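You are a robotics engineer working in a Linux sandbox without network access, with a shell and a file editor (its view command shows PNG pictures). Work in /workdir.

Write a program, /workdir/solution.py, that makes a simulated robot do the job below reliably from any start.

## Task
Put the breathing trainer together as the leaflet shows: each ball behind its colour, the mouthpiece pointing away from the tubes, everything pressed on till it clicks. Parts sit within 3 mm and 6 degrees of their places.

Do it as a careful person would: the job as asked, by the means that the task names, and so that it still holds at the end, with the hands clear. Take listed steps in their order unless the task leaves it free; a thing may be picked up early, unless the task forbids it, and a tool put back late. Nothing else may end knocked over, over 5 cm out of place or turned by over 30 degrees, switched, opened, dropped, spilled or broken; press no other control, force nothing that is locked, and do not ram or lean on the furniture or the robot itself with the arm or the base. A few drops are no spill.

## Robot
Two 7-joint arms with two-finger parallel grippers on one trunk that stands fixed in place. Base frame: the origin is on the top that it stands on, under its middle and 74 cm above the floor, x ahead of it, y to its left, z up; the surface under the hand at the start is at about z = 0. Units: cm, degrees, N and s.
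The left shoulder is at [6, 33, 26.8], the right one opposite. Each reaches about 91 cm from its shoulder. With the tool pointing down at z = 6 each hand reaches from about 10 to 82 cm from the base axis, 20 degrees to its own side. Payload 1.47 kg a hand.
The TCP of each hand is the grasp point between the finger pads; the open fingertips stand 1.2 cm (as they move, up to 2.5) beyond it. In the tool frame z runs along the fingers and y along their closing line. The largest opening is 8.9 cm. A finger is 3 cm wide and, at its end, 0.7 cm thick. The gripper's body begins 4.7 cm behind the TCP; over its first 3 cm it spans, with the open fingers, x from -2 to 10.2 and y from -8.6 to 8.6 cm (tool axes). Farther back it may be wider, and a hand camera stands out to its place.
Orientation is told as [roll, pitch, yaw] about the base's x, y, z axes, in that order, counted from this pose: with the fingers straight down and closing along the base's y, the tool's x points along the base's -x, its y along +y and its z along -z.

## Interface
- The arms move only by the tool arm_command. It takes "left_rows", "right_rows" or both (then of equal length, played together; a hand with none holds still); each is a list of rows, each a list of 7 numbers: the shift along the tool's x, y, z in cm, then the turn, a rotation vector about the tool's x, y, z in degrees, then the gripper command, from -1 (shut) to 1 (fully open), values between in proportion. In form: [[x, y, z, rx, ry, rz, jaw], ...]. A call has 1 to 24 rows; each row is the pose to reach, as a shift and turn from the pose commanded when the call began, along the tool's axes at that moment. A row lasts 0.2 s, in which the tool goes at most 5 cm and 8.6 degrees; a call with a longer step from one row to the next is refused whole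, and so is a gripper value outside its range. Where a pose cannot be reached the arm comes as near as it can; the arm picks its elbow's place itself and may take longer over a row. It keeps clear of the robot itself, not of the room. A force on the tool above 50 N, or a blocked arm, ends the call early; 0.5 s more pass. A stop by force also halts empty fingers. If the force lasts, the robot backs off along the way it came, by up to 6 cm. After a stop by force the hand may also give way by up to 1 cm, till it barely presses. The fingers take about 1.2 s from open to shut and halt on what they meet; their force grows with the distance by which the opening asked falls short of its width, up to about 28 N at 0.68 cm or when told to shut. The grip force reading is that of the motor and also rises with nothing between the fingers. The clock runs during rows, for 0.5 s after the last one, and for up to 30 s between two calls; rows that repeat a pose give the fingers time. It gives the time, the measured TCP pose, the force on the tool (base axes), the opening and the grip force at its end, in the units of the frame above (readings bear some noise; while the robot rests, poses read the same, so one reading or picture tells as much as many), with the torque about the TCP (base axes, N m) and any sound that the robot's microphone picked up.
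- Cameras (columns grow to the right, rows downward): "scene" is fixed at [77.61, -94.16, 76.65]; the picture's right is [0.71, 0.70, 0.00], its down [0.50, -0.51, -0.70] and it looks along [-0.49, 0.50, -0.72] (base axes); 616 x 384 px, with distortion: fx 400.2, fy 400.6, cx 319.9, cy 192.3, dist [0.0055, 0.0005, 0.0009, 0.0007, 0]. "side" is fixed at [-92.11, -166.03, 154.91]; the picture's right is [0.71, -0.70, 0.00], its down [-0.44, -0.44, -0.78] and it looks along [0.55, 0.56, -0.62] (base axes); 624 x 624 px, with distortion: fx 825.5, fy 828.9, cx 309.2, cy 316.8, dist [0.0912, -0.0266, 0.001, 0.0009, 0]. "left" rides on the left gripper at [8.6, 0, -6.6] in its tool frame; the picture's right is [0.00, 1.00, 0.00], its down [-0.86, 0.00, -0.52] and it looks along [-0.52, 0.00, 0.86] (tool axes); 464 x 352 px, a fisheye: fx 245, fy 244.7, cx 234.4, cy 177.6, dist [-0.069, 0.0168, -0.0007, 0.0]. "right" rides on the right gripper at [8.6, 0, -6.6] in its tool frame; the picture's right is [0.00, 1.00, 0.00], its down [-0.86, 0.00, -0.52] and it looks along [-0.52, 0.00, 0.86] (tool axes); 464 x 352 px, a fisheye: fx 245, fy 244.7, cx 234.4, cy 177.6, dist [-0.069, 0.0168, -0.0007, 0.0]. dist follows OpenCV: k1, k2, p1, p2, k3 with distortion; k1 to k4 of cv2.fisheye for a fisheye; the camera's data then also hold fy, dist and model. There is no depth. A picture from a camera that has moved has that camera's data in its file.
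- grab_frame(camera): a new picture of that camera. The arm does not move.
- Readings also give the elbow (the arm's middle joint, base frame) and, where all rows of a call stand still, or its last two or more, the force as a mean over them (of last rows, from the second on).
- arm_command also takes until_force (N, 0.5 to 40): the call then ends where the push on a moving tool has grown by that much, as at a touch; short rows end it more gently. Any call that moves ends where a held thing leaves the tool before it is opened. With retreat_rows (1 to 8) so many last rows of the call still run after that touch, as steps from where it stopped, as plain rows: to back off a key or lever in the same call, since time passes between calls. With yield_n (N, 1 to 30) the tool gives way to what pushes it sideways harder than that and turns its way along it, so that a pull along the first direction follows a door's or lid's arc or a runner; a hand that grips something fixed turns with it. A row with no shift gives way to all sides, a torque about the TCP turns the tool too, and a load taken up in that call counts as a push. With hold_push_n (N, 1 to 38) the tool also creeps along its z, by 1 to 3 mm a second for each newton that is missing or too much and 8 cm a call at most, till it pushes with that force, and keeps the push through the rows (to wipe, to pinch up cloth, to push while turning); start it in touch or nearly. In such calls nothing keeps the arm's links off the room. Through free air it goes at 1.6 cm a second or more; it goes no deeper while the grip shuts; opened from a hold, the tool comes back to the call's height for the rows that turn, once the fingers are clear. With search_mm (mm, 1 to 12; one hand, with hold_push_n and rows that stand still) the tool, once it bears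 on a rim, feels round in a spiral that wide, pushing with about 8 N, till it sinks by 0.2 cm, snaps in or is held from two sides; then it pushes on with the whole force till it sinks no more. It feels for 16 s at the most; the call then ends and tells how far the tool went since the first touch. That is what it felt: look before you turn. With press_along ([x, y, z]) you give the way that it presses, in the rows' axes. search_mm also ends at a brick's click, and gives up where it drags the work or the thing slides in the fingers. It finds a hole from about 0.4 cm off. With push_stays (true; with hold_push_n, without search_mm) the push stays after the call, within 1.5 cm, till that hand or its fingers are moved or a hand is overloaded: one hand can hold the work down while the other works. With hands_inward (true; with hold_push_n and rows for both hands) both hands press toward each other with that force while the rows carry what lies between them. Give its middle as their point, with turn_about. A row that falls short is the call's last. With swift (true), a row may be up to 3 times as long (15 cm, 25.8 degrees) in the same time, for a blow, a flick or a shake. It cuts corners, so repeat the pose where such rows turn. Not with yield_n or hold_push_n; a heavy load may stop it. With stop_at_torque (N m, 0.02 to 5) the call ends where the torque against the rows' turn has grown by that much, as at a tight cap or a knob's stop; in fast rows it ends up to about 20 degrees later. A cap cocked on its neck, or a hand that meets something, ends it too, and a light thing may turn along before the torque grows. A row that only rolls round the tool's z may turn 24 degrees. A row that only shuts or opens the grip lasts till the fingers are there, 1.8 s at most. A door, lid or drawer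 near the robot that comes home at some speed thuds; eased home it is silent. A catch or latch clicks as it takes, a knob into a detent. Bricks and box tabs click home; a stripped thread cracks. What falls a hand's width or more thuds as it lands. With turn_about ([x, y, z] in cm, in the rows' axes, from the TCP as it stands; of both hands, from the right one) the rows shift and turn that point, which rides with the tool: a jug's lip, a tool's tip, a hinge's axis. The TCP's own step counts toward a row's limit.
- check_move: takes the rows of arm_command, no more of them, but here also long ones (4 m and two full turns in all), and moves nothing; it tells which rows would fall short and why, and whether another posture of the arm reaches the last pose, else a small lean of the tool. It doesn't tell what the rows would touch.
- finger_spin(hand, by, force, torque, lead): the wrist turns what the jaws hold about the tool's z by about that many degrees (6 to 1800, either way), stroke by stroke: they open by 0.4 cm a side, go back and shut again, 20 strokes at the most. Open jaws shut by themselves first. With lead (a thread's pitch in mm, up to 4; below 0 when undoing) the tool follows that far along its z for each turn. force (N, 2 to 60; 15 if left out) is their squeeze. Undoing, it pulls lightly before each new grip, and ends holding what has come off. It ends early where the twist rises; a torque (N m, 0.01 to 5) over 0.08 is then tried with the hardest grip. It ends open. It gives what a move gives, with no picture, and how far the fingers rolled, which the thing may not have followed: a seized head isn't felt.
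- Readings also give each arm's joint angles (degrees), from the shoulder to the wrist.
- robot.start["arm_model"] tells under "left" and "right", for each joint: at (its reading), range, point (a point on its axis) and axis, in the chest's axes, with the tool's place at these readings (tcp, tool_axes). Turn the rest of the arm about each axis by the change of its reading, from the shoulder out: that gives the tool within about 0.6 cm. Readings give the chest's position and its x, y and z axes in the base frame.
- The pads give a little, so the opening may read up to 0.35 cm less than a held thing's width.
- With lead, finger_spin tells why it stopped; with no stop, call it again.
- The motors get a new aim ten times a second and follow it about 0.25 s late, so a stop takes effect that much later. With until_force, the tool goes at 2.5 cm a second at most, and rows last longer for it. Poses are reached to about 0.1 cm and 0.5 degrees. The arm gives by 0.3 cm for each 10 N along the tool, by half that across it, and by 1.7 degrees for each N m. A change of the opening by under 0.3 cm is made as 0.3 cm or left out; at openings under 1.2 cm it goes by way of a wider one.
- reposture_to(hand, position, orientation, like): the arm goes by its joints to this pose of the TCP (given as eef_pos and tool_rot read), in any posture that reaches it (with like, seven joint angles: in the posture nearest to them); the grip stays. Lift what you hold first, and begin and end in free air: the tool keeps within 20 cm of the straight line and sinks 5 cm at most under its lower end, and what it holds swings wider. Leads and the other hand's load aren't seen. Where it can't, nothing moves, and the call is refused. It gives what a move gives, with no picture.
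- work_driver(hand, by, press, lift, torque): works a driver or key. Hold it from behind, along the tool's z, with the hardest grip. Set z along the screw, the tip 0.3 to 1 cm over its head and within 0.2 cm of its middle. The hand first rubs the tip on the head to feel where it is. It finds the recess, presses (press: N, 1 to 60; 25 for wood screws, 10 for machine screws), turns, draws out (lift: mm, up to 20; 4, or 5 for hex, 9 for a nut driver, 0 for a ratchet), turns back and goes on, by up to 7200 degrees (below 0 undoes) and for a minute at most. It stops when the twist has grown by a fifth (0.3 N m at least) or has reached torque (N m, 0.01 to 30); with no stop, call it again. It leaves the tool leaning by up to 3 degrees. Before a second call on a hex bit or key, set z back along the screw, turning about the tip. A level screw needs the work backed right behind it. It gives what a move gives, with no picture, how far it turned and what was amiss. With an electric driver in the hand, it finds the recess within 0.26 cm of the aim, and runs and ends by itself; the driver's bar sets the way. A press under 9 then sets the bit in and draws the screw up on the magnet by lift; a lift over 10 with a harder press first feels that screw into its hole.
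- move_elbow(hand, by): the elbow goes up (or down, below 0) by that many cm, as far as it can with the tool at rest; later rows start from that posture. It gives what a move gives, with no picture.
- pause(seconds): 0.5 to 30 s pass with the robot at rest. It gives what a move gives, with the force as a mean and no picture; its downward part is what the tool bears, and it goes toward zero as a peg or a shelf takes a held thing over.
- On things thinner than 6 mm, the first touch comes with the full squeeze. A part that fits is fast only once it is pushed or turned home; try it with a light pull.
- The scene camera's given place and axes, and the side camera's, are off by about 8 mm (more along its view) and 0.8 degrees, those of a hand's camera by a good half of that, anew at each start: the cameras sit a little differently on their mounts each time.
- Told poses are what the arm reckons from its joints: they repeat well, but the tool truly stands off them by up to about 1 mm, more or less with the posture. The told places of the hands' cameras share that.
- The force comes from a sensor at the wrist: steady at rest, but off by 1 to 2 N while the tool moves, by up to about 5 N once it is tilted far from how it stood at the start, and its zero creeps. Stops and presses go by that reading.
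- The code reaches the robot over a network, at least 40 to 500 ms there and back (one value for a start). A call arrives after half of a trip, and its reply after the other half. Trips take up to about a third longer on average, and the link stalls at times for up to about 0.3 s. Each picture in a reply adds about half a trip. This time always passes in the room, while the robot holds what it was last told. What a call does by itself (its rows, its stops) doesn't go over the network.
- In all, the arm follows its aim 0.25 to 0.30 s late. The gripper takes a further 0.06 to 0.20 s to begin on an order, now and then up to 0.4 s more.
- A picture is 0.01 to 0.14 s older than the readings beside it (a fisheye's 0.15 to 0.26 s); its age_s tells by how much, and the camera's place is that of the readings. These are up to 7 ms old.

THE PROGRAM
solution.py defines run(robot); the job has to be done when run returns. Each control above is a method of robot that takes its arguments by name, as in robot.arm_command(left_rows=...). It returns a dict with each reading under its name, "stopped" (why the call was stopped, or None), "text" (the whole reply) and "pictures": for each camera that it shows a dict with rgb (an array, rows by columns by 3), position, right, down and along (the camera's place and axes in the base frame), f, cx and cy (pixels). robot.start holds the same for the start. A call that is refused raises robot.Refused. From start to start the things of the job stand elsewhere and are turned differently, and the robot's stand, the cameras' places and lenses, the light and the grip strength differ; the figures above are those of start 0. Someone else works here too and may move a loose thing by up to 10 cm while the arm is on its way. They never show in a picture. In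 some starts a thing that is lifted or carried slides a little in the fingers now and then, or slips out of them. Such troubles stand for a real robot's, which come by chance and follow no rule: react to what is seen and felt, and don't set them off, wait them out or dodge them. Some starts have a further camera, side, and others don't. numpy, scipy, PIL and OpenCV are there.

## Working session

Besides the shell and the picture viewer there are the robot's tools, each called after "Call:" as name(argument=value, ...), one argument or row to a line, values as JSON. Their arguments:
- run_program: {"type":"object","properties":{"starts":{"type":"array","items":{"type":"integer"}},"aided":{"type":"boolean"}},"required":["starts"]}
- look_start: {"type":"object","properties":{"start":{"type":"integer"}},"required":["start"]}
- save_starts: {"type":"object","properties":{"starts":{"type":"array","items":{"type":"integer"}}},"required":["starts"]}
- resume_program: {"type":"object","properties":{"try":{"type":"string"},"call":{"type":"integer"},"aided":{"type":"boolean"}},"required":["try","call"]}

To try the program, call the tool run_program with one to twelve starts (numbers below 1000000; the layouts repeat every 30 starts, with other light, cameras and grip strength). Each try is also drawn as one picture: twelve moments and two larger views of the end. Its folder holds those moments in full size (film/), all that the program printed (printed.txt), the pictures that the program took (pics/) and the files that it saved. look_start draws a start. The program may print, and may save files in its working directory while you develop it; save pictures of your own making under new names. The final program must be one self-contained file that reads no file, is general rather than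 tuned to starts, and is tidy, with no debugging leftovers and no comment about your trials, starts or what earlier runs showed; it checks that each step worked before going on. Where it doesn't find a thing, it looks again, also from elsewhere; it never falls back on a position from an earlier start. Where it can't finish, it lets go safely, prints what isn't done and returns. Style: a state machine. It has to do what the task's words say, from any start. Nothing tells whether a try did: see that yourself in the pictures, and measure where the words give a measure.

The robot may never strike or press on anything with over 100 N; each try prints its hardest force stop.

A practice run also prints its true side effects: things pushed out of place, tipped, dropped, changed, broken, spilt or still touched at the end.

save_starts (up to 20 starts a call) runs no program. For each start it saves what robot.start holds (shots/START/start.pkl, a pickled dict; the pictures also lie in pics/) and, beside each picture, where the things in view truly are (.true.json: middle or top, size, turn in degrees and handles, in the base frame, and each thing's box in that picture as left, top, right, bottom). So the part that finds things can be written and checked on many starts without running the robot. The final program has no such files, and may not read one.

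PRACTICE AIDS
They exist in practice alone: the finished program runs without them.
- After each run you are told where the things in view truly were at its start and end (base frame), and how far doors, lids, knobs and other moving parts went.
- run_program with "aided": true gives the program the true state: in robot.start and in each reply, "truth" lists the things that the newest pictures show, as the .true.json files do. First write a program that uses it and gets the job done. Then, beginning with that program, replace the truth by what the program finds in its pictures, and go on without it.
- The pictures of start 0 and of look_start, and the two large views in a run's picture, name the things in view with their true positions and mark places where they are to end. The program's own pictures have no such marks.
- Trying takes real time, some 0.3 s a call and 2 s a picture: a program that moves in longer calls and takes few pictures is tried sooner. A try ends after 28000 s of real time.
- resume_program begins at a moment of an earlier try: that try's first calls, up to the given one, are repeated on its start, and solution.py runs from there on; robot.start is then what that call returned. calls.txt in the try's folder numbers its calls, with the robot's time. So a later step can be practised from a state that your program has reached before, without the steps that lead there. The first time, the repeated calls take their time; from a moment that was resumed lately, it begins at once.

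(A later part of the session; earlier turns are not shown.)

View /tmp/m.png

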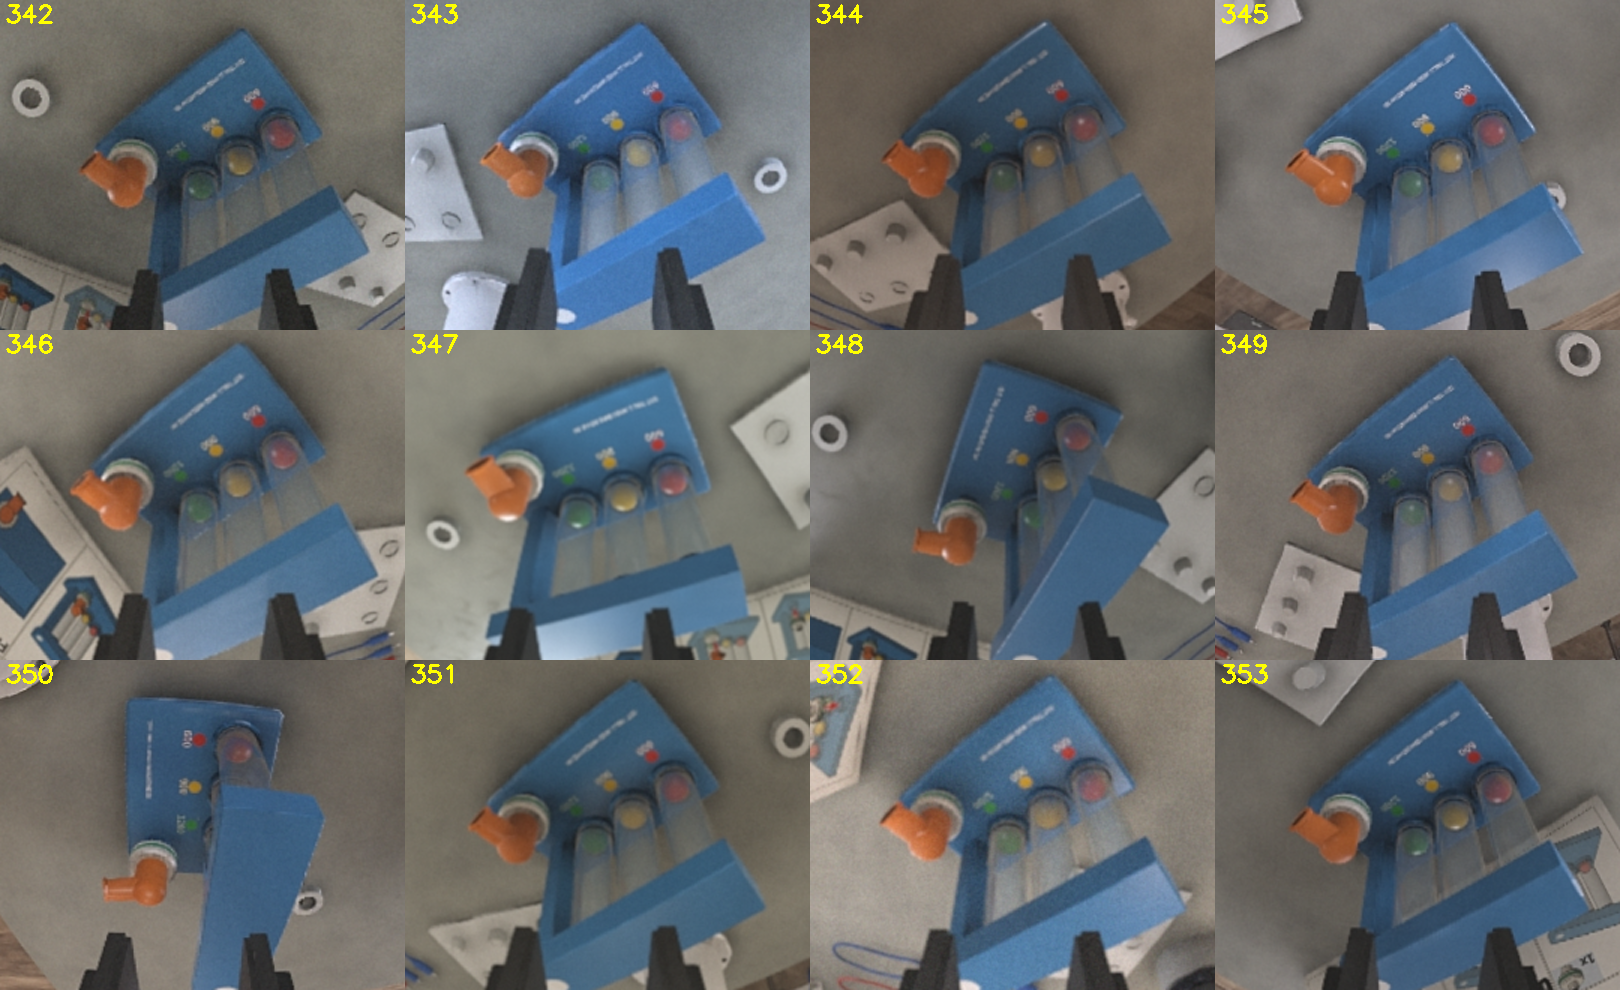

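Call:
run_program(
  starts=[354,355,356,357,358,359,360,361,362],
)

```text
start 354: the program ran to its end; ended at 677 s after 387 calls; force stops 0; side effects: none; picture: runs/064_start354/film.png
truly, at the start (base frame, cm): trainer base middle [23.6, -27.5, 6.9], turned 3.0 degrees; red ball middle [18.9, -4.0, 1.7], turned 160.0 degrees; yellow ball middle [14.6, -0.6, 1.7], turned -171.0 degrees; green ball middle [15.5, -6.5, 1.7], turned -171.0 degrees; clear tube middle [22.5, 0.7, 6.4], turned -171.0 degrees; clear tube middle [23.5, -5.2, 6.4], turned -171.0 degrees; clear tube middle [24.4, -11.2, 6.4], turned -171.0 degrees; trainer cover middle [53.1, -53.5, 0.9], turned -178.0 degrees; air filter middle [37.4, -36.0, 1.9], turned 81.0 degrees; mouthpiece middle [20.2, -53.8, 1.2], turned -143.0 degrees; blue lead middle [38.5, 9.7, 0.2]; leaflet middle [56.0, -23.2, 13.3], turned -93.0 degrees; filter holder middle [27.0, -44.0, 0.5], turned -90.0 degrees; red lead middle [38.4, 18.7, 0.2]; blue plug middle [23.7, 7.4, 0.6], turned -90.0 degrees; blue plug middle [23.7, 12.0, 0.6], turned -90.0 degrees
truly, at the end (base frame, cm): trainer base middle [23.5, -27.1, 6.9], turned 3.0 degrees; red ball middle [18.5, -25.0, 2.7], turned -163.0 degrees; yellow ball middle [22.3, -24.7, 2.7], turned -20.0 degrees; green ball middle [26.0, -24.6, 2.7], turned -170.0 degrees; clear tube middle [26.1, -24.6, 7.4], turned 139.0 degrees; clear tube middle [22.3, -24.8, 7.4], turned 93.0 degrees; clear tube middle [18.5, -25.0, 7.4], turned 170.0 degrees; trainer cover middle [23.4, -24.8, 13.4], turned 4.0 degrees; air filter middle [28.5, -29.9, 3.5], turned -51.0 degrees; mouthpiece middle [28.5, -30.9, 6.0], turned 3.0 degrees;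 filter holder middle [27.0, -44.0, 0.5], turned -90.0 degrees; leaflet middle [56.0, -23.2, 13.3], turned -93.0 degrees; peg drainer middle [19.5, -5.9, 1.0], turned -81.0 degrees; blue plug middle [23.7, 7.4, 0.6], turned -90.0 degrees
pick: the mouthpiece is not where it was
All steps are made.

start 355: the program ran to its end; ended at 692 s after 438 calls; force stops 0; side effects: none; picture: runs/064_start355/film.png
truly, at the start (base frame, cm): trainer base middle [26.0, -47.6, 6.9], turned -150.0 degrees; red ball middle [27.3, -33.8, 1.7], turned -174.0 degrees; yellow ball middle [22.8, -15.5, 1.1], turned -51.0 degrees; green ball middle [26.7, -27.8, 1.7], turned -174.0 degrees; clear tube middle [34.0, -21.0, 6.4], turned -174.0 degrees; clear tube middle [34.6, -27.0, 6.4], turned -174.0 degrees; clear tube middle [35.2, -33.0, 6.4], turned -174.0 degrees; trainer cover middle [40.3, -70.8, 0.9], turned -107.0 degrees; air filter middle [41.9, -50.6, 1.9], turned 140.0 degrees; mouthpiece middle [16.1, -68.5, 1.6], turned -62.0 degrees; red lead middle [38.4, -1.3, 0.2]; filter holder middle [27.0, -64.0, 0.5], turned -90.0 degrees; blue lead middle [38.4, -10.3, 0.2]; lead chart middle [59.1, 16.0, 8.9], turned -90.0 degrees; red plug middle [23.7, -3.6, 0.6], turned -90.0 degrees; red plug middle [23.7, 1.0, 0.6], turned -90.0 degrees
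truly, at the end (base frame, cm): trainer base middle [25.5, -48.2, 6.9], turned 60.0 degrees; red ball middle [21.0, -51.2, 2.7], turned 177.0 degrees; yellow ball middle [22.9, -47.9, 2.7], turned 139.0 degrees; green ball middle [24.8, -44.7, 2.7], turned -130.0 degrees; clear tube middle [24.8, -44.7, 7.4], turned 44.0 degrees; clear tube middle [22.9, -47.9, 7.4], turned 30.0 degrees; clear tube middle [21.0, -51.2, 7.4], turned 30.0 degrees; trainer cover middle [23.5, -47.0, 13.4], turned 60.0 degrees; air filter middle [30.5, -45.5, 3.5], turned -175.0 degrees; mouthpiece middle [31.5, -46.1, 6.0], turned 60.0 degrees; filter holder middle [27.0, -64.0, 0.5], turned -90.0 degrees; peg drainer middle [30.6, -27.4, 1.0], turned -84.0 degrees; leaflet middle [57.9, -42.3, 13.3], turned -92.0 degrees; blue plug middle [23.7, -12.6, 0.6], turned -90.0 degrees; blue lead middle [38.4, -10.3, 0.2]; blue plug middle [23.7, -8.0, 0.6], turned -90.0 degrees
align: the base is not where it was
All steps are made.

start 356: the program ran to its end; ended at 984 s after 473 calls; force stops 0; side effects: none; picture: runs/064_start356/film.png
truly, at the start (base frame, cm): trainer base middle [22.5, -52.2, 6.9], turned -163.0 degrees; red ball middle [21.3, -43.1, 1.1], turned 175.0 degrees; yellow ball middle [22.0, -19.3, 1.7], turned 178.0 degrees; green ball middle [21.7, -25.3, 1.7], turned 178.0 degrees; clear tube middle [30.0, -19.6, 6.4], turned 178.0 degrees; clear tube middle [29.7, -25.6, 6.4], turned 178.0 degrees; clear tube middle [29.5, -31.6, 6.4], turned 178.0 degrees; trainer cover middle [43.8, -76.2, 0.9], turned -167.0 degrees; air filter middle [38.8, -55.4, 1.9], turned 40.0 degrees; mouthpiece middle [15.7, -67.6, 1.2], turned 8.0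 degrees; red lead middle [38.4, -1.3, 0.2]; blue lead middle [38.5, -10.3, 0.2]; filter holder middle [27.0, -64.0, 0.5], turned -90.0 degrees; red plug middle [23.7, -3.6, 0.6], turned -90.0 degrees; red plug middle [23.7, 1.0, 0.6], turned -90.0 degrees; blue plug middle [23.7, -8.0, 0.6], turned -90.0 degrees
truly, at the end (base frame, cm): trainer base middle [29.5, -47.9, 6.9], turned 60.0 degrees; red ball middle [25.0, -50.9, 2.7], turned -147.0 degrees; yellow ball middle [26.8, -47.6, 2.7], turned -1.0 degrees; green ball middle [28.7, -44.3, 2.7], turned -167.0 degrees; clear tube middle [26.8, -47.6, 7.4], turned -15.0 degrees; clear tube middle [28.7, -44.3, 7.4], turned 68.0 degrees; clear tube middle [25.0, -50.9, 7.4], turned -32.0 degrees; trainer cover middle [27.4, -46.7, 13.4], turned 60.0 degrees; air filter middle [34.5, -45.2, 3.5], turned 71.0 degrees; mouthpiece middle [35.4, -45.7, 6.0], turned 61.0 degrees; leaflet middle [55.8, -39.9, 13.3], turned -83.0 degrees; filter holder middle [27.0, -64.0, 0.5], turned -90.0 degrees; peg drainer middle [25.7, -25.4, 1.0], turned -92.0 degrees; blue plug middle [23.7, -12.6, 0.6], turned -90.0 degrees; blue lead middle [38.5, -10.3, 0.2]
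carry: the part slipped out of the fingers
pick: the tube is not where it was
pick: the tube is not where it was
All steps are made.

start 357: the program ran to its end; ended at 756 s after 449 calls; force stops 0; side effects: none; picture: runs/064_start357/film.png
truly, at the start (base frame, cm): trainer base middle [19.9, -54.1, 6.9], turned -11.0 degrees; red ball middle [24.3, -38.4, 1.7], turned -157.0 degrees; yellow ball middle [19.6, -27.4, 1.7], turned -157.0 degrees; green ball middle [21.9, -32.9, 1.7], turned -157.0 degrees; clear tube middle [27.0, -24.3, 6.4], turned -157.0 degrees; clear tube middle [29.3, -29.8, 6.4], turned -157.0 degrees; clear tube middle [31.6, -35.3, 6.4], turned -157.0 degrees; trainer cover middle [36.6, -58.6, 0.9], turned 76.0 degrees; air filter middle [4.9, -61.1, 1.9], turned -143.0 degrees; mouthpiece middle [20.6, -78.4, 1.6], turned -86.0 degrees; red lead middle [33.4, -6.3, 0.2]; lead chart middle [54.1, 11.0, 8.9], turned -90.0 degrees; blue lead middle [33.5, -15.3, 0.2]; pad board middle [25.5, 11.0, 1.4], turned -90.0 degrees; filter holder middle [22.0, -69.0, 0.5], turned -90.0 degrees; red plug middle [18.7, -4.0, 0.6], turned -90.0 degrees
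truly, at the end (base frame, cm): trainer base middle [23.4, -53.6, 6.9], turned 62.0 degrees; red ball middle [19.1, -56.8, 2.7], turned 42.0 degrees; yellow ball middle [20.9, -53.5, 2.7], turned 177.0 degrees; green ball middle [22.7, -50.1, 2.7], turned -80.0 degrees; clear tube middle [22.6, -50.1, 7.4], turned 121.0 degrees; clear tube middle [20.8, -53.4, 7.4], turned -58.0 degrees; clear tube middle [19.0, -56.8, 7.4], turned -27.0 degrees; trainer cover middle [21.3, -52.5, 13.4], turned 62.0 degrees; air filter middle [28.4, -50.8, 3.5], turned -95.0 degrees; mouthpiece middle [29.3, -51.3, 6.0], turned 61.0 degrees; filter holder middle [22.0, -69.0, 0.5], turned -90.0 degrees; leaflet middle [53.8, -56.1, 13.3], turned -89.0 degrees; peg drainer middle [25.6, -31.3, 1.0], turned -67.0 degrees; blue plug middle [18.7, -17.6, 0.6], turned -90.0 degrees; blue lead middle [33.5, -15.3, 0.2]
pick: the tube is not where it was
pick: the tube is not where it was
All steps are made.

start 358: the program ran to its end; ended at 564 s after 342 calls; force stops 0; side effects: none; picture: runs/064_start358/film.png
truly, at the start (base frame, cm): trainer base middle [35.1, -37.7, 6.9], turned 113.0 degrees; red ball middle [18.1, -23.3, 1.7], turned -165.0 degrees; yellow ball middle [15.0, -11.7, 1.7], turned -165.0 degrees; green ball middle [17.8, -15.3, 1.7], turned -93.0 degrees; clear tube middle [22.7, -9.6, 6.4], turned -165.0 degrees; clear tube middle [24.3, -15.4, 6.4], turned -165.0 degrees; clear tube middle [25.9, -21.2, 6.4], turned -165.0 degrees; trainer cover middle [44.0, -64.7, 0.9], turned -172.0 degrees; air filter middle [17.7, -58.9, 1.9], turned -46.0 degrees; mouthpiece middle [22.9, -66.7, 1.6], turned -49.0 degrees; blue lead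 middle [38.5, -0.3, 0.2]; red lead middle [38.4, 8.7, 0.2]; leaflet middle [56.8, -26.7, 13.3], turned -96.0 degrees; blue plug middle [23.7, -2.6, 0.6], turned -90.0 degrees; blue plug middle [23.7, 2.0, 0.6], turned -90.0 degrees; filter holder middle [27.0, -54.0, 0.5], turned -90.0 degrees
truly, at the end (base frame, cm): trainer base middle [35.2, -37.5, 6.9], turned 114.0 degrees; red ball middle [35.0, -42.9, 2.7], turned 113.0 degrees; yellow ball middle [33.4, -39.4, 2.7], turned -112.0 degrees; green ball middle [31.9, -36.0, 2.7], turned 151.0 degrees; clear tube middle [31.9, -36.0, 7.4], turned 114.0 degrees; clear tube middle [33.4, -39.4, 7.4], turned -141.0 degrees; clear tube middle [35.0, -42.9, 7.4], turned 174.0 degrees; trainer cover middle [33.0, -38.4, 13.4], turned 114.0 degrees; air filter middle [36.0, -31.9, 3.5], turned 8.0 degrees; mouthpiece middle [37.0, -31.5, 6.0], turned 114.0 degrees; leaflet middle [56.8, -26.7, 13.3], turned -96.0 degrees; filter holder middle [27.0, -54.0, 0.5], turned -90.0 degrees; peg drainer middle [20.4, -16.4, 1.0], turned -75.0 degrees; blue lead middle [38.5, -0.3, 0.2]; blue plug middle [23.7, -2.6, 0.6], turned -90.0 degrees; blue plug middle [23.7, 2.0, 0.6], turned -90.0 degrees
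All steps are made.

start 359: the program ran to its end; ended at 735 s after 458 calls; force stops 0; side effects: none; picture: runs/064_start359/film.png
truly, at the start (base frame, cm): trainer base middle [22.2, -46.4, 6.9], turned 85.0 degrees; red ball middle [20.0, -28.0, 1.7], turned 151.0 degrees; yellow ball middle [25.8, -17.5, 1.7], turned 151.0 degrees; green ball middle [22.9, -22.7, 1.7], turned 151.0 degrees; clear tube middle [32.8, -21.3, 6.4], turned 151.0 degrees; clear tube middle [29.9, -26.5, 6.4], turned 151.0 degrees; clear tube middle [27.1, -31.8, 6.4], turned 151.0 degrees; trainer cover middle [34.2, -54.9, 0.9], turned -86.0 degrees; air filter middle [17.0, -61.4, 1.9], turned -53.0 degrees; mouthpiece middle [35.0, -69.3, 1.2], turned -177.0 degrees; blue lead middle [38.5, -5.3, 0.2]; red lead middle [38.4, 3.7, 0.2]; lead chart middle [59.1, 21.0, 8.9], turned -90.0 degrees; blue plug middle [23.7, -3.0, 0.6], turned -90.0 degrees; blue plug middle [23.7, -7.6, 0.6], turned -90.0 degrees; red plug middle [23.7, 1.4, 0.6], turned -90.0 degrees
truly, at the end (base frame, cm): trainer base middle [22.2, -46.2, 6.9], turned 86.0 degrees; red ball middle [19.4, -50.9, 2.7], turned -29.0 degrees; yellow ball middle [19.7, -47.1, 2.7], turned -27.0 degrees; green ball middle [20.0, -43.3, 2.7], turned 31.0 degrees; clear tube middle [20.0, -43.3, 7.4], turned 39.0 degrees; clear tube middle [19.7, -47.1, 7.4], turned 40.0 degrees; clear tube middle [19.4, -50.9, 7.4], turned 71.0 degrees; trainer cover middle [19.8, -46.0, 13.4], turned 86.0 degrees; air filter middle [25.5, -41.6, 3.5], turned -16.0 degrees; mouthpiece middle [26.6, -41.7, 6.0], turned 85.0 degrees; filter holder middle [27.0, -59.0, 0.5], turned -90.0 degrees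; leaflet middle [50.5, -48.2, 13.3], turned -86.0 degrees; peg drainer middle [26.4, -24.6, 1.0], turned -119.0 degrees; blue plug middle [23.7, -7.6, 0.6], turned -90.0 degrees
pick: the part slipped out of the fingers
All steps are made.

start 360: the program ran to its end; ended at 589 s after 346 calls; force stops 0; side effects: none; picture: runs/064_start360/film.png
truly, at the start (base frame, cm): trainer base middle [25.7, -48.5, 6.9], turned -41.0 degrees; red ball middle [23.8, -30.8, 1.7], turned 169.0 degrees; yellow ball middle [26.1, -19.0, 1.7], turned 169.0 degrees; green ball middle [26.1, -26.5, 1.7], turned -137.0 degrees; clear tube middle [34.0, -20.6, 6.4], turned 169.0 degrees; clear tube middle [32.8, -26.4, 6.4], turned 169.0 degrees; clear tube middle [31.6, -32.3, 6.4], turned 169.0 degrees; trainer cover middle [45.5, -78.9, 0.9], turned 68.0 degrees; air filter middle [19.5, -65.4, 1.9], turned -168.0 degrees; mouthpiece middle [24.2, -75.7, 1.2], turned -62.0 degrees; red lead middle [38.4, -1.3, 0.2]; lead chart middle [59.1, 16.0, 8.9], turned -90.0 degrees; blue lead middle [38.4, -10.3, 0.2]; pad board middle [30.5, 16.0, 1.4], turned -90.0 degrees; red plug middle [23.7, 1.0, 0.6], turned -90.0 degrees; red plug middle [23.7, -3.6, 0.6], turned -90.0 degrees
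truly, at the end (base frame, cm): trainer base middle [25.8, -48.7, 6.9], turned -42.0 degrees; red ball middle [23.7, -43.6, 2.7], turned -16.0 degrees; yellow ball middle [26.6, -46.2, 2.7], turned -102.0 degrees; green ball middle [29.4, -48.7, 2.7], turned 169.0 degrees; clear tube middle [29.4, -48.7, 7.4], turned 92.0 degrees; clear tube middle [26.5, -46.2, 7.4], turned 92.0 degrees; clear tube middle [23.7, -43.6, 7.4], turned 123.0 degrees; trainer cover middle [27.4, -46.9, 13.4], turned -41.0 degrees; air filter middle [27.3, -54.1, 3.5], turned -179.0 degrees; mouthpiece middle [26.6, -54.9, 6.0], turned -42.0 degrees; filter holder middle [27.0, -64.0, 0.5], turned -90.0 degrees; leaflet middle [55.4, -45.8, 13.3], turned -99.0 degrees; peg drainer middle [28.7, -25.7, 1.0], turned -101.0 degrees
All steps are made.

start 361: the program ran to its end; ended at 495 s after 317 calls; force stops 0; side effects: none; picture: runs/064_start361/film.png
truly, at the start (base frame, cm): trainer base middle [15.2, -50.3, 6.9], turned -56.0 degrees; red ball middle [26.8, -30.6, 1.7], turned 151.0 degrees; yellow ball middle [32.6, -20.1, 1.7], turned 151.0 degrees; green ball middle [29.7, -25.4, 1.7], turned 151.0 degrees; clear tube middle [39.6, -24.0, 6.4], turned 151.0 degrees; clear tube middle [36.7, -29.3, 6.4], turned 151.0 degrees; clear tube middle [33.8, -34.5, 6.4], turned 151.0 degrees; trainer cover middle [33.4, -53.0, 0.9], turned 72.0 degrees; air filter middle [19.8, -63.8, 1.9], turned 168.0 degrees; mouthpiece middle [33.2, -72.8, 1.6], turned -99.0 degrees; red lead middle [38.4, -1.3, 0.2]; lead chart middle [59.1, 16.0, 8.9], turned -90.0 degrees; blue lead middle [38.4, -10.3, 0.2]; red plug middle [23.7, 1.0, 0.6], turned -90.0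 degrees; red plug middle [23.7, -3.6, 0.6], turned -90.0 degrees; pad board middle [30.5, 16.0, 1.4], turned -90.0 degrees
truly, at the end (base frame, cm): trainer base middle [15.3, -50.1, 6.9], turned -56.0 degrees; red ball middle [14.7, -44.7, 2.7], turned 91.0 degrees; yellow ball middle [16.7, -47.9, 2.7], turned -27.0 degrees; green ball middle [18.8, -51.0, 2.7], turned 28.0 degrees; clear tube middle [18.8, -51.0, 7.4], turned -11.0 degrees; clear tube middle [16.7, -47.8, 7.4], turned 78.0 degrees; clear tube middle [14.6, -44.7, 7.4], turned 94.0 degrees; trainer cover middle [17.3, -48.7, 13.4], turned -56.0 degrees; air filter middle [15.5, -55.7, 3.5], turned 52.0 degrees; mouthpiece middle [14.6, -56.3, 6.0], turned -55.0 degrees; filter holder middle [27.0, -64.0, 0.5], turned -90.0 degrees; peg drainer middle [33.2, -27.3, 1.0], turned -119.0 degrees
All steps are made.

start 362: the program ran to its end; ended at 656 s after 365 calls; force stops 0; side effects: none; picture: runs/064_start362/film.png
truly, at the start (base frame, cm): trainer base middle [16.8, -8.2, 6.9], turned 12.0 degrees; red ball middle [21.9, 7.5, 1.7], turned -149.0 degrees; yellow ball middle [15.7, 17.8, 1.7], turned -149.0 degrees; green ball middle [18.8, 12.6, 1.7], turned -149.0 degrees; clear tube middle [22.6, 21.9, 6.4], turned -149.0 degrees; clear tube middle [25.7, 16.7, 6.4], turned -149.0 degrees; clear tube middle [28.8, 11.6, 6.4], turned -149.0 degrees; trainer cover middle [28.5, -25.0, 0.9], turned 89.0 degrees; air filter middle [2.2, -15.9, 1.9], turned 179.0 degrees; mouthpiece middle [16.4, -20.8, 1.2], turned 8.0 degrees; leaflet middle [49.9, -15.1, 13.3], turned -91.0 degrees; blue lead middle [33.5, 34.7, 0.2]; red lead middle [33.4, 43.7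, 0.2]; blue plug middle [18.7, 32.4, 0.6], turned -90.0 degrees; filter holder middle [22.0, -19.0, 0.5], turned -90.0 degrees; blue plug middle [18.7, 37.0, 0.6], turned -90.0 degrees
truly, at the end (base frame, cm): trainer base middle [17.1, -8.3, 6.9], turned 12.0 degrees; red ball middle [11.7, -6.9, 2.7], turned 103.0 degrees; yellow ball middle [15.5, -6.3, 2.7], turned 179.0 degrees; green ball middle [19.1, -5.5, 2.7], turned -143.0 degrees; clear tube middle [19.2, -5.4, 7.4], turned -123.0 degrees; clear tube middle [15.5, -6.2, 7.4], turned -78.0 degrees; clear tube middle [11.8, -7.0, 7.4], turned 162.0 degrees; trainer cover middle [16.6, -6.0, 13.4], turned 12.0 degrees; air filter middle [22.4, -10.3, 3.5], turned -19.0 degrees; mouthpiece middle [22.6, -11.3, 6.0], turned 11.0 degrees; filter holder middle [22.0, -19.0, 0.5], turned -90.0 degrees; leaflet middle [49.9, -15.1, 13.3], turned -91.0 degrees; peg drainer middle [22.2, 14.7, 1.0], turned -59.0 degrees
All steps are made. The last look could not confirm: tube behind the red dot, tube behind the yellow dot, tube behind the green dot.
```

Call:
run_program(
  starts=[363,364,365,366,367,368,369,370,371],
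)

```text
start 363: the program ran to its end; ended at 519 s after 322 calls; force stops 0; side effects: none; picture: runs/065_start363/film.png
truly, at the start (base frame, cm): trainer base middle [22.2, -49.2, 6.9], turned -36.0 degrees; red ball middle [28.9, -31.8, 1.7], turned 176.0 degrees; yellow ball middle [29.7, -19.8, 1.7], turned 176.0 degrees; green ball middle [30.5, -27.9, 1.7], turned 69.0 degrees; clear tube middle [37.7, -20.4, 6.4], turned 176.0 degrees; clear tube middle [37.3, -26.4, 6.4], turned 176.0 degrees; clear tube middle [36.9, -32.3, 6.4], turned 176.0 degrees; trainer cover middle [39.6, -76.0, 0.9], turned -180.0 degrees; air filter middle [38.7, -47.1, 1.9], turned -98.0 degrees; mouthpiece middle [20.6, -76.2, 1.6], turned -82.0 degrees; red lead middle [38.4, -1.3, 0.2]; blue lead middle [38.5, -10.3, 0.2]; red plug middle [23.7, -3.6, 0.6], turned -90.0 degrees; blue plug middle [23.7, -8.0, 0.6], turned -90.0 degrees; red plug middle [23.7, 1.0, 0.6], turned -90.0 degrees; blue plug middle [23.7, -12.6, 0.6], turned -90.0 degrees
truly, at the end (base frame, cm): trainer base middle [22.8, -49.8, 6.9], turned -38.0 degrees; red ball middle [20.5, -44.9, 2.7], turned 100.0 degrees; yellow ball middle [23.4, -47.2, 2.7], turned 67.0 degrees; green ball middle [26.4, -49.4, 2.7], turned -36.0 degrees; clear tube middle [26.5, -49.5, 7.4], turned 142.0 degrees; clear tube middle [23.4, -47.2, 7.4], turned -97.0 degrees; clear tube middle [20.4, -44.9, 7.4], turned 158.0 degrees; trainer cover middle [24.3, -47.9, 13.4], turned -37.0 degrees; air filter middle [24.8, -55.1, 3.5], turned 46.0 degrees; mouthpiece middle [24.2, -55.9, 6.0], turned -39.0 degrees; filter holder middle [27.0, -64.0, 0.5], turned -90.0 degrees; peg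 drainer middle [33.3, -26.1, 1.0], turned -94.0 degrees; leaflet middle [56.5, -45.4, 13.3], turned -96.0 degrees
All steps are made.

start 364: the program ran to its end; ended at 661 s after 431 calls; force stops 0; side effects: none; picture: runs/065_start364/film.png
truly, at the start (base frame, cm): trainer base middle [22.8, -51.1, 6.9], turned 17.0 degrees; red ball middle [17.1, -30.8, 1.7], turned -180.0 degrees; yellow ball middle [15.2, -17.6, 1.7], turned -167.0 degrees; green ball middle [17.1, -24.8, 1.7], turned -180.0 degrees; clear tube middle [25.0, -18.8, 6.4], turned -180.0 degrees; clear tube middle [25.1, -24.8, 6.4], turned -180.0 degrees; clear tube middle [25.1, -30.8, 6.4], turned -180.0 degrees; trainer cover middle [43.9, -75.1, 0.9], turned 154.0 degrees; air filter middle [36.9, -61.6, 1.9], turned 159.0 degrees; mouthpiece middle [14.1, -71.0, 1.6], turned -95.0 degrees; red lead middle [38.4, -1.3, 0.2]; blue lead middle [38.4, -10.3, 0.2]; lead chart middle [59.1, 16.0, 8.9], turned -90.0 degrees; red plug middle [23.7, -3.6, 0.6], turned -90.0 degrees; red plug middle [23.7, 1.0, 0.6], turned -90.0 degrees; blue plug middle [23.7, -8.0, 0.6], turned -90.0 degrees
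truly, at the end (base frame, cm): trainer base middle [22.6, -51.3, 6.9], turned 17.0 degrees; red ball middle [17.2, -50.6, 2.7], turned -8.0 degrees; yellow ball middle [20.8, -49.3, 2.7], turned -8.0 degrees; green ball middle [24.4, -48.3, 2.7], turned 180.0 degrees; clear tube middle [24.4, -48.2, 7.4], turned -6.0 degrees; clear tube middle [20.8, -49.4, 7.4], turned 153.0 degrees; clear tube middle [17.2, -50.5, 7.4], turned 137.0 degrees; trainer cover middle [21.9, -49.1, 13.4], turned 18.0 degrees; air filter middle [28.1, -52.8, 3.5], turned 146.0 degrees; mouthpiece middle [28.4, -53.8, 6.0], turned 18.0 degrees; filter holder middle [27.0, -64.0, 0.5], turned -90.0 degrees; leaflet middle [57.9, -42.8, 13.3], turned -88.0 degrees; peg drainer middle [21.0, -24.9, 1.0], turned -90.0 degrees
pick: the hand met something on its way
pick: the cover is not where it was
pick: the part slipped out of the fingers
square_up: the mouthpiece is not in its seat
set_down: the part slipped out of the fingers
All steps are made.

start 365: the program ran to its end; ended at 693 s after 450 calls; force stops 0; side effects: none; picture: runs/065_start365/film.png
truly, at the start (base frame, cm): trainer base middle [16.9, -15.5, 6.9], turned 76.0 degrees; red ball middle [11.2, 2.4, 1.7], turned 175.0 degrees; yellow ball middle [12.2, 14.4, 1.7], turned 175.0 degrees; green ball middle [11.7, 8.4, 1.7], turned 175.0 degrees; clear tube middle [20.2, 13.7, 6.4], turned 175.0 degrees; clear tube middle [19.7, 7.7, 6.4], turned 175.0 degrees; clear tube middle [19.1, 1.7, 6.4], turned 175.0 degrees; trainer cover middle [38.4, -10.9, 0.9], turned 78.0 degrees; air filter middle [28.9, -28.1, 1.9], turned -111.0 degrees; mouthpiece middle [11.9, -41.1, 1.2], turned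 112.0 degrees; leaflet middle [54.6, -15.5, 13.3], turned -91.0 degrees; blue lead middle [33.5, 24.7, 0.2]; peg drainer middle [15.7, 8.1, 1.0], turned -95.0 degrees; blue plug middle [18.7, 22.4, 0.6], turned -90.0 degrees; blue plug middle [18.7, 27.0, 0.6], turned -90.0 degrees; red lead middle [33.4, 33.7, 0.2]
truly, at the end (base frame, cm): trainer base middle [17.0, -15.6, 6.9], turned 76.0 degrees; red ball middle [13.4, -19.8, 2.7], turned -125.0 degrees; yellow ball middle [14.3, -16.1, 2.7], turned -80.0 degrees; green ball middle [15.3, -12.4, 2.7], turned -139.0 degrees; clear tube middle [15.3, -12.4, 7.4], turned -88.0 degrees; clear tube middle [14.4, -16.0, 7.4], turned -50.0 degrees; clear tube middle [13.4, -19.7, 7.4], turned 30.0 degrees; trainer cover middle [14.6, -15.0, 13.4], turned 76.0 degrees; air filter middle [21.0, -11.6, 3.5], turned -139.0 degrees; mouthpiece middle [22.1, -11.9, 6.0], turned 76.0 degrees; filter holder middle [22.0, -29.0, 0.5], turned -90.0 degrees; peg drainer middle [15.7, 8.0, 1.0], turned -95.0 degrees; leaflet middle [54.6, -15.5, 13.3], turned -91.0 degrees; blue plug middle [18.7, 22.4, 0.6], turned -90.0 degrees
All steps are made.

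start 366: the program ran to its end; ended at 787 s after 437 calls; force stops 0; side effects: none; picture: runs/065_start366/film.png
truly, at the start (base frame, cm): trainer base middle [30.3, -47.2, 6.9], turned 95.0 degrees; red ball middle [16.9, -29.6, 1.7], turned 150.0 degrees; yellow ball middle [22.8, -19.2, 1.7], turned 150.0 degrees; green ball middle [19.9, -24.4, 1.7], turned 150.0 degrees; clear tube middle [29.8, -23.2, 6.4], turned 150.0 degrees; clear tube middle [26.8, -28.4, 6.4], turned 150.0 degrees; clear tube middle [23.8, -33.6, 6.4], turned 150.0 degrees; trainer cover middle [44.9, -69.3, 0.9], turned -88.0 degrees; air filter middle [17.2, -48.3, 1.9], turned -22.0 degrees; mouthpiece middle [27.1, -71.9, 1.6], turned -72.0 degrees; blue lead middle [38.5, -10.3, 0.2]; red lead middle [38.4, -1.3, 0.2]; blue plug middle [23.7, -8.0, 0.6], turned -90.0 degrees; leaflet middle [51.3, -36.9, 13.3], turned -88.0 degrees; blue plug middle [23.7, -12.6, 0.6], turned -90.0 degrees; red plug middle [23.7, -3.6, 0.6], turned -90.0 degrees
truly, at the end (base frame, cm): trainer base middle [30.1, -48.0, 6.9], turned 120.0 degrees; red ball middle [30.6, -53.5, 2.7], turned 173.0 degrees; yellow ball middle [28.5, -50.2, 2.7], turned 149.0 degrees; green ball middle [26.6, -46.9, 2.7], turned -134.0 degrees; clear tube middle [26.7, -46.9, 7.4], turned 91.0 degrees; clear tube middle [28.6, -50.2, 7.4], turned 30.0 degrees; clear tube middle [30.6, -53.5, 7.4], turned 90.0 degrees; trainer cover middle [28.1, -49.3, 13.4], turned 120.0 degrees; air filter middle [30.3, -42.4, 3.5], turned 128.0 degrees; mouthpiece middle [31.2, -41.9, 6.0], turned 120.0 degrees; leaflet middle [51.3, -36.9, 13.3], turned -88.0 degrees; peg drainer middle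 [23.3, -26.4, 1.0], turned -120.0 degrees; filter holder middle [27.0, -64.0, 0.5], turned -90.0 degrees; blue plug middle [23.7, -12.6, 0.6], turned -90.0 degrees; blue lead middle [38.5, -10.3, 0.2]; blue plug middle [23.7, -8.0, 0.6], turned -90.0 degrees
carry: the part slipped out of the fingers
pick: the filter is not where it was
pick: the part slipped out of the fingers
All steps are made.

start 367: the program ran to its end; ended at 1050 s after 570 calls; force stops 0; side effects: breath mouth on the floor; picture: runs/065_start367/film.png
truly, at the start (base frame, cm): trainer base middle [30.0, -4.5, 6.9], turned 179.0 degrees; red ball middle [23.0, 6.0, 1.7], turned 180.0 degrees; yellow ball middle [23.0, 18.0, 1.7], turned 180.0 degrees; green ball middle [23.0, 12.0, 1.7], turned 180.0 degrees; clear tube middle [31.0, 18.0, 6.4], turned 180.0 degrees; clear tube middle [31.0, 12.0, 6.4], turned 180.0 degrees; clear tube middle [31.0, 6.0, 6.4], turned 180.0 degrees; trainer cover middle [38.2, -24.1, 0.9], turned -104.0 degrees; air filter middle [11.5, -7.5, 1.9], turned -80.0 degrees; mouthpiece middle [21.4, -16.3, 1.2], turned 101.0 degrees; leaflet middle [59.3, -19.5, 13.3], turned -92.0 degrees; blue lead middle [38.5, 29.7, 0.2]; filter holder middle [27.0, -24.0, 0.5], turned -90.0 degrees; red lead middle [38.4, 38.7, 0.2]; blue plug middle [23.7, 27.4, 0.6], turned -90.0 degrees; blue plug middle [23.7, 32.0, 0.6], turned -90.0 degrees
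truly, at the end (base frame, cm): trainer base middle [29.8, -4.7, 6.9], turned 178.0 degrees; red ball middle [34.6, -7.3, 2.7], turned 135.0 degrees; yellow ball middle [30.8, -7.2, 2.7], turned 150.0 degrees; green ball middle [27.0, -7.0, 2.7], turned -105.0 degrees; clear tube middle [30.8, -7.1, 7.4], turned -2.0 degrees; clear tube middle [34.6, -7.2, 7.4], turned 103.0 degrees; clear tube middle [27.1, -7.0, 7.4], turned -47.0 degrees; trainer cover middle [29.7, -7.1, 13.4], turned 178.0 degrees; air filter middle [25.1, -1.5, 3.5], turned -29.0 degrees; mouthpiece middle [41.1, -100.0, -72.8], turned -111.0 degrees; blue plug middle [23.7, 27.4, 0.6], turned -90.0 degrees; peg drainer middle [26.9, 11.9, 1.0], turned -90.0 degrees; blue plug middle [23.7, 32.0, 0.6], turned -90.0 degrees; red plug middle [23.7, 36.4, 0.6], turned -90.0 degrees; red plug middle [23.7, 41.0, 0.6], turned -90.0 degrees; blue lead middle [38.5, 29.7, 0.2]
carry: the part slipped out of the fingers
find: the mouthpiece is nowhere to be seen
find: the mouthpiece is nowhere to be seen
find: the mouthpiece is nowhere to be seen
Not done: mouthpiece

start 368: the program ran to its end; ended at 554 s after 361 calls; force stops 0; side effects: none; picture: runs/065_start368/film.png
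truly, at the start (base frame, cm): trainer base middle [23.1, -46.0, 6.9], turned -63.0 degrees; red ball middle [26.9, -26.8, 1.7], turned 171.0 degrees; yellow ball middle [28.8, -15.0, 1.7], turned 171.0 degrees; green ball middle [27.9, -20.9, 1.7], turned 171.0 degrees; clear tube middle [36.7, -16.3, 6.4], turned 171.0 degrees; clear tube middle [35.8, -22.2, 6.4], turned 171.0 degrees; clear tube middle [34.8, -28.1, 6.4], turned 171.0 degrees; trainer cover middle [38.7, -56.2, 0.9], turned -81.0 degrees; air filter middle [17.5, -65.2, 1.9], turned -111.0 degrees; mouthpiece middle [24.5, -70.4, 1.2], turned -117.0 degrees; blue lead middle [38.5, -5.3, 0.2]; red lead middle [38.4, 3.7, 0.2]; peg drainer middle [31.8, -21.6, 1.0], turned -99.0 degrees; blue plug middle [23.7, -3.0, 0.6], turned -90.0 degrees; blue plug middle [23.7, -7.6, 0.6], turned -90.0 degrees; red plug middle [23.7, 1.4, 0.6], turned -90.0 degrees
truly, at the end (base frame, cm): trainer base middle [23.1, -46.2, 6.9], turned -64.0 degrees; red ball middle [23.2, -40.7, 2.7], turned 109.0 degrees; yellow ball middle [24.8, -44.1, 2.7], turned -160.0 degrees; green ball middle [26.4, -47.6, 2.7], turned -175.0 degrees; clear tube middle [26.4, -47.6, 7.4], turned 176.0 degrees; clear tube middle [24.8, -44.2, 7.4], turned 40.0 degrees; clear tube middle [23.1, -40.7, 7.4], turned -169.0 degrees; trainer cover middle [25.2, -45.1, 13.4], turned -64.0 degrees; air filter middle [22.5, -51.8, 3.5], turned 111.0 degrees; mouthpiece middle [21.5, -52.3, 6.0], turned -64.0 degrees; filter holder middle [27.0, -59.0, 0.5], turned -90.0 degrees; leaflet middle [55.2, -50.9, 13.3], turned -86.0 degrees; peg drainer middle [31.7, -21.6, 1.0], turned -99.0 degrees
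All steps are made.

start 369: the program ran to its end; ended at 510 s after 341 calls; force stops 0; side effects: none; picture: runs/065_start369/film.png
truly, at the start (base frame, cm): trainer base middle [22.6, -32.0, 6.9], turned 85.0 degrees; red ball middle [16.5, -17.9, 1.7], turned -159.0 degrees; yellow ball middle [12.2, -6.7, 1.7], turned -159.0 degrees; green ball middle [14.7, -15.4, 1.7], turned -11.0 degrees; clear tube middle [19.7, -3.8, 6.4], turned -159.0 degrees; clear tube middle [21.8, -9.4, 6.4], turned -159.0 degrees; clear tube middle [24.0, -15.0, 6.4], turned -159.0 degrees; trainer cover middle [36.3, -60.5, 0.9], turned -17.0 degrees; air filter middle [33.0, -28.7, 1.9], turned 46.0 degrees; mouthpiece middle [20.1, -60.1, 1.6], turned -52.0 degrees; blue lead middle [33.5, 4.7, 0.2]; leaflet middle [53.1, -25.3, 13.3], turned -95.0 degrees; red lead middle [33.4, 13.7, 0.2]; peg drainer middle [18.1, -10.9, 1.0], turned -69.0 degrees; blue plug middle [18.7, 2.4, 0.6], turned -90.0 degrees; filter holder middle [22.0, -49.0, 0.5], turned -90.0 degrees
truly, at the end (base frame, cm): trainer base middle [22.8, -32.2, 6.9], turned 86.0 degrees; red ball middle [20.1, -36.9, 2.7], turned -161.0 degrees; yellow ball middle [20.4, -33.2, 2.7], turned -154.0 degrees; green ball middle [20.6, -29.3, 2.7], turned -6.0 degrees; clear tube middle [20.6, -29.3, 7.4], turned -154.0 degrees; clear tube middle [20.3, -33.1, 7.4], turned 161.0 degrees; clear tube middle [20.0, -36.9, 7.4], turned 99.0 degrees; trainer cover middle [20.4, -32.0, 13.4], turned 86.0 degrees; air filter middle [26.1, -27.6, 3.5], turned 147.0 degrees; mouthpiece middle [27.2, -27.8, 6.0], turned 84.0 degrees; filter holder middle [22.0, -49.0, 0.5], turned -90.0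 degrees; peg drainer middle [18.6, -11.1, 1.0], turned -68.0 degrees; leaflet middle [53.1, -25.3, 13.3], turned -95.0 degrees; blue plug middle [18.7, 2.4, 0.6], turned -90.0 degrees; blue lead middle [33.5, 4.7, 0.2]; blue plug middle [18.7, 7.0, 0.6], turned -90.0 degrees
pick: the mouthpiece is not where it was
All steps are made.

start 370: the program ran to its end; ended at 540 s after 329 calls; force stops 0; side effects: none; picture: runs/065_start370/film.png
truly, at the start (base frame, cm): trainer base middle [36.4, -42.7, 6.9], turned 14.0 degrees; red ball middle [18.7, -28.0, 1.7], turned -175.0 degrees; yellow ball middle [17.8, -16.0, 1.7], turned -175.0 degrees; green ball middle [18.3, -22.0, 1.7], turned -175.0 degrees; clear tube middle [25.8, -15.4, 6.4], turned -175.0 degrees; clear tube middle [26.2, -21.4, 6.4], turned -175.0 degrees; clear tube middle [26.7, -27.4, 6.4], turned -175.0 degrees; trainer cover middle [35.8, -64.9, 0.9], turned -112.0 degrees; air filter middle [21.7, -43.4, 1.9], turned -31.0 degrees; mouthpiece middle [27.3, -65.8, 1.6], turned -77.0 degrees; blue lead middle [38.5, -0.3, 0.2]; red lead middle [38.4, 8.7, 0.2]; blue plug middle [23.7, -2.6, 0.6], turned -90.0 degrees; blue plug middle [23.7, 2.0, 0.6], turned -90.0 degrees; red plug middle [23.7, 6.4, 0.6], turned -90.0 degrees; red plug middle [23.7, 11.0, 0.6], turned -90.0 degrees
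truly, at the end (base frame, cm): trainer base middle [36.7, -42.7, 6.9], turned 14.0 degrees; red ball middle [31.4, -41.5, 2.7], turned 48.0 degrees; yellow ball middle [35.1, -40.6, 2.7], turned 44.0 degrees; green ball middle [38.7, -39.7, 2.7], turned 168.0 degrees; clear tube middle [38.7, -39.7, 7.4], turned 134.0 degrees; clear tube middle [35.0, -40.6, 7.4], turned 134.0 degrees; clear tube middle [31.3, -41.5, 7.4], turned -62.0 degrees; trainer cover middle [36.1, -40.3, 13.4], turned 15.0 degrees; air filter middle [42.0, -44.4, 3.5], turned -18.0 degrees; mouthpiece middle [42.3, -45.4, 6.0], turned 14.0 degrees; leaflet middle [59.5, -33.0, 13.3], turned -92.0 degrees; filter holder middle [27.0, -54.0, 0.5], turned -90.0 degrees; peg drainer middle [22.2, -21.7, 1.0], turned -85.0 degrees
All steps are made.

start 371: the program ran to its end; ended at 611 s after 360 calls; force stops 0; side effects: none; picture: runs/065_start371/film.png
truly, at the start (base frame, cm): trainer base middle [26.7, -46.2, 6.9], turned -6.0 degrees; red ball middle [18.6, -33.6, 1.7], turned -172.0 degrees; yellow ball middle [17.0, -21.7, 1.7], turned -172.0 degrees; green ball middle [17.8, -27.6, 1.7], turned -172.0 degrees; clear tube middle [24.9, -20.6, 6.4], turned -172.0 degrees; clear tube middle [25.7, -26.6, 6.4], turned -172.0 degrees; clear tube middle [26.5, -32.5, 6.4], turned -172.0 degrees; trainer cover middle [40.5, -73.6, 0.9], turned 104.0 degrees; air filter middle [12.1, -54.1, 1.9], turned 40.0 degrees; mouthpiece middle [26.3, -72.4, 1.2], turned 36.0 degrees; blue lead middle [38.4, -10.3, 0.2]; red lead middle [38.4, -1.3, 0.2]; blue plug middle [23.7, -8.0, 0.6], turned -90.0 degrees; red plug middle [23.7, -3.6, 0.6], turned -90.0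 degrees; blue plug middle [23.7, -12.6, 0.6], turned -90.0 degrees; red plug middle [23.7, 1.0, 0.6], turned -90.0 degrees
truly, at the end (base frame, cm): trainer base middle [26.8, -46.1, 6.9], turned -7.0 degrees; red ball middle [22.3, -43.2, 2.7], turned 29.0 degrees; yellow ball middle [26.0, -43.5, 2.7], turned -2.0 degrees; green ball middle [29.8, -44.0, 2.7], turned 136.0 degrees; clear tube middle [29.7, -44.0, 7.4], turned -172.0 degrees; clear tube middle [25.9, -43.6, 7.4], turned -172.0 degrees; clear tube middle [22.2, -43.2, 7.4], turned 173.0 degrees; trainer cover middle [27.0, -43.7, 13.4], turned -6.0 degrees; air filter middle [31.2, -49.6, 3.5], turned -11.0 degrees; mouthpiece middle [31.1, -50.7, 6.0], turned -7.0 degrees; filter holder middle [27.0, -64.0, 0.5], turned -90.0 degrees; peg drainer middle [21.6, -27.1, 1.0], turned -83.0 degrees; leaflet middle [58.4, -46.6, 13.3], turned -90.0 degrees; blue plug middle [23.7, -12.6, 0.6], turned -90.0 degrees
All steps are made.
```

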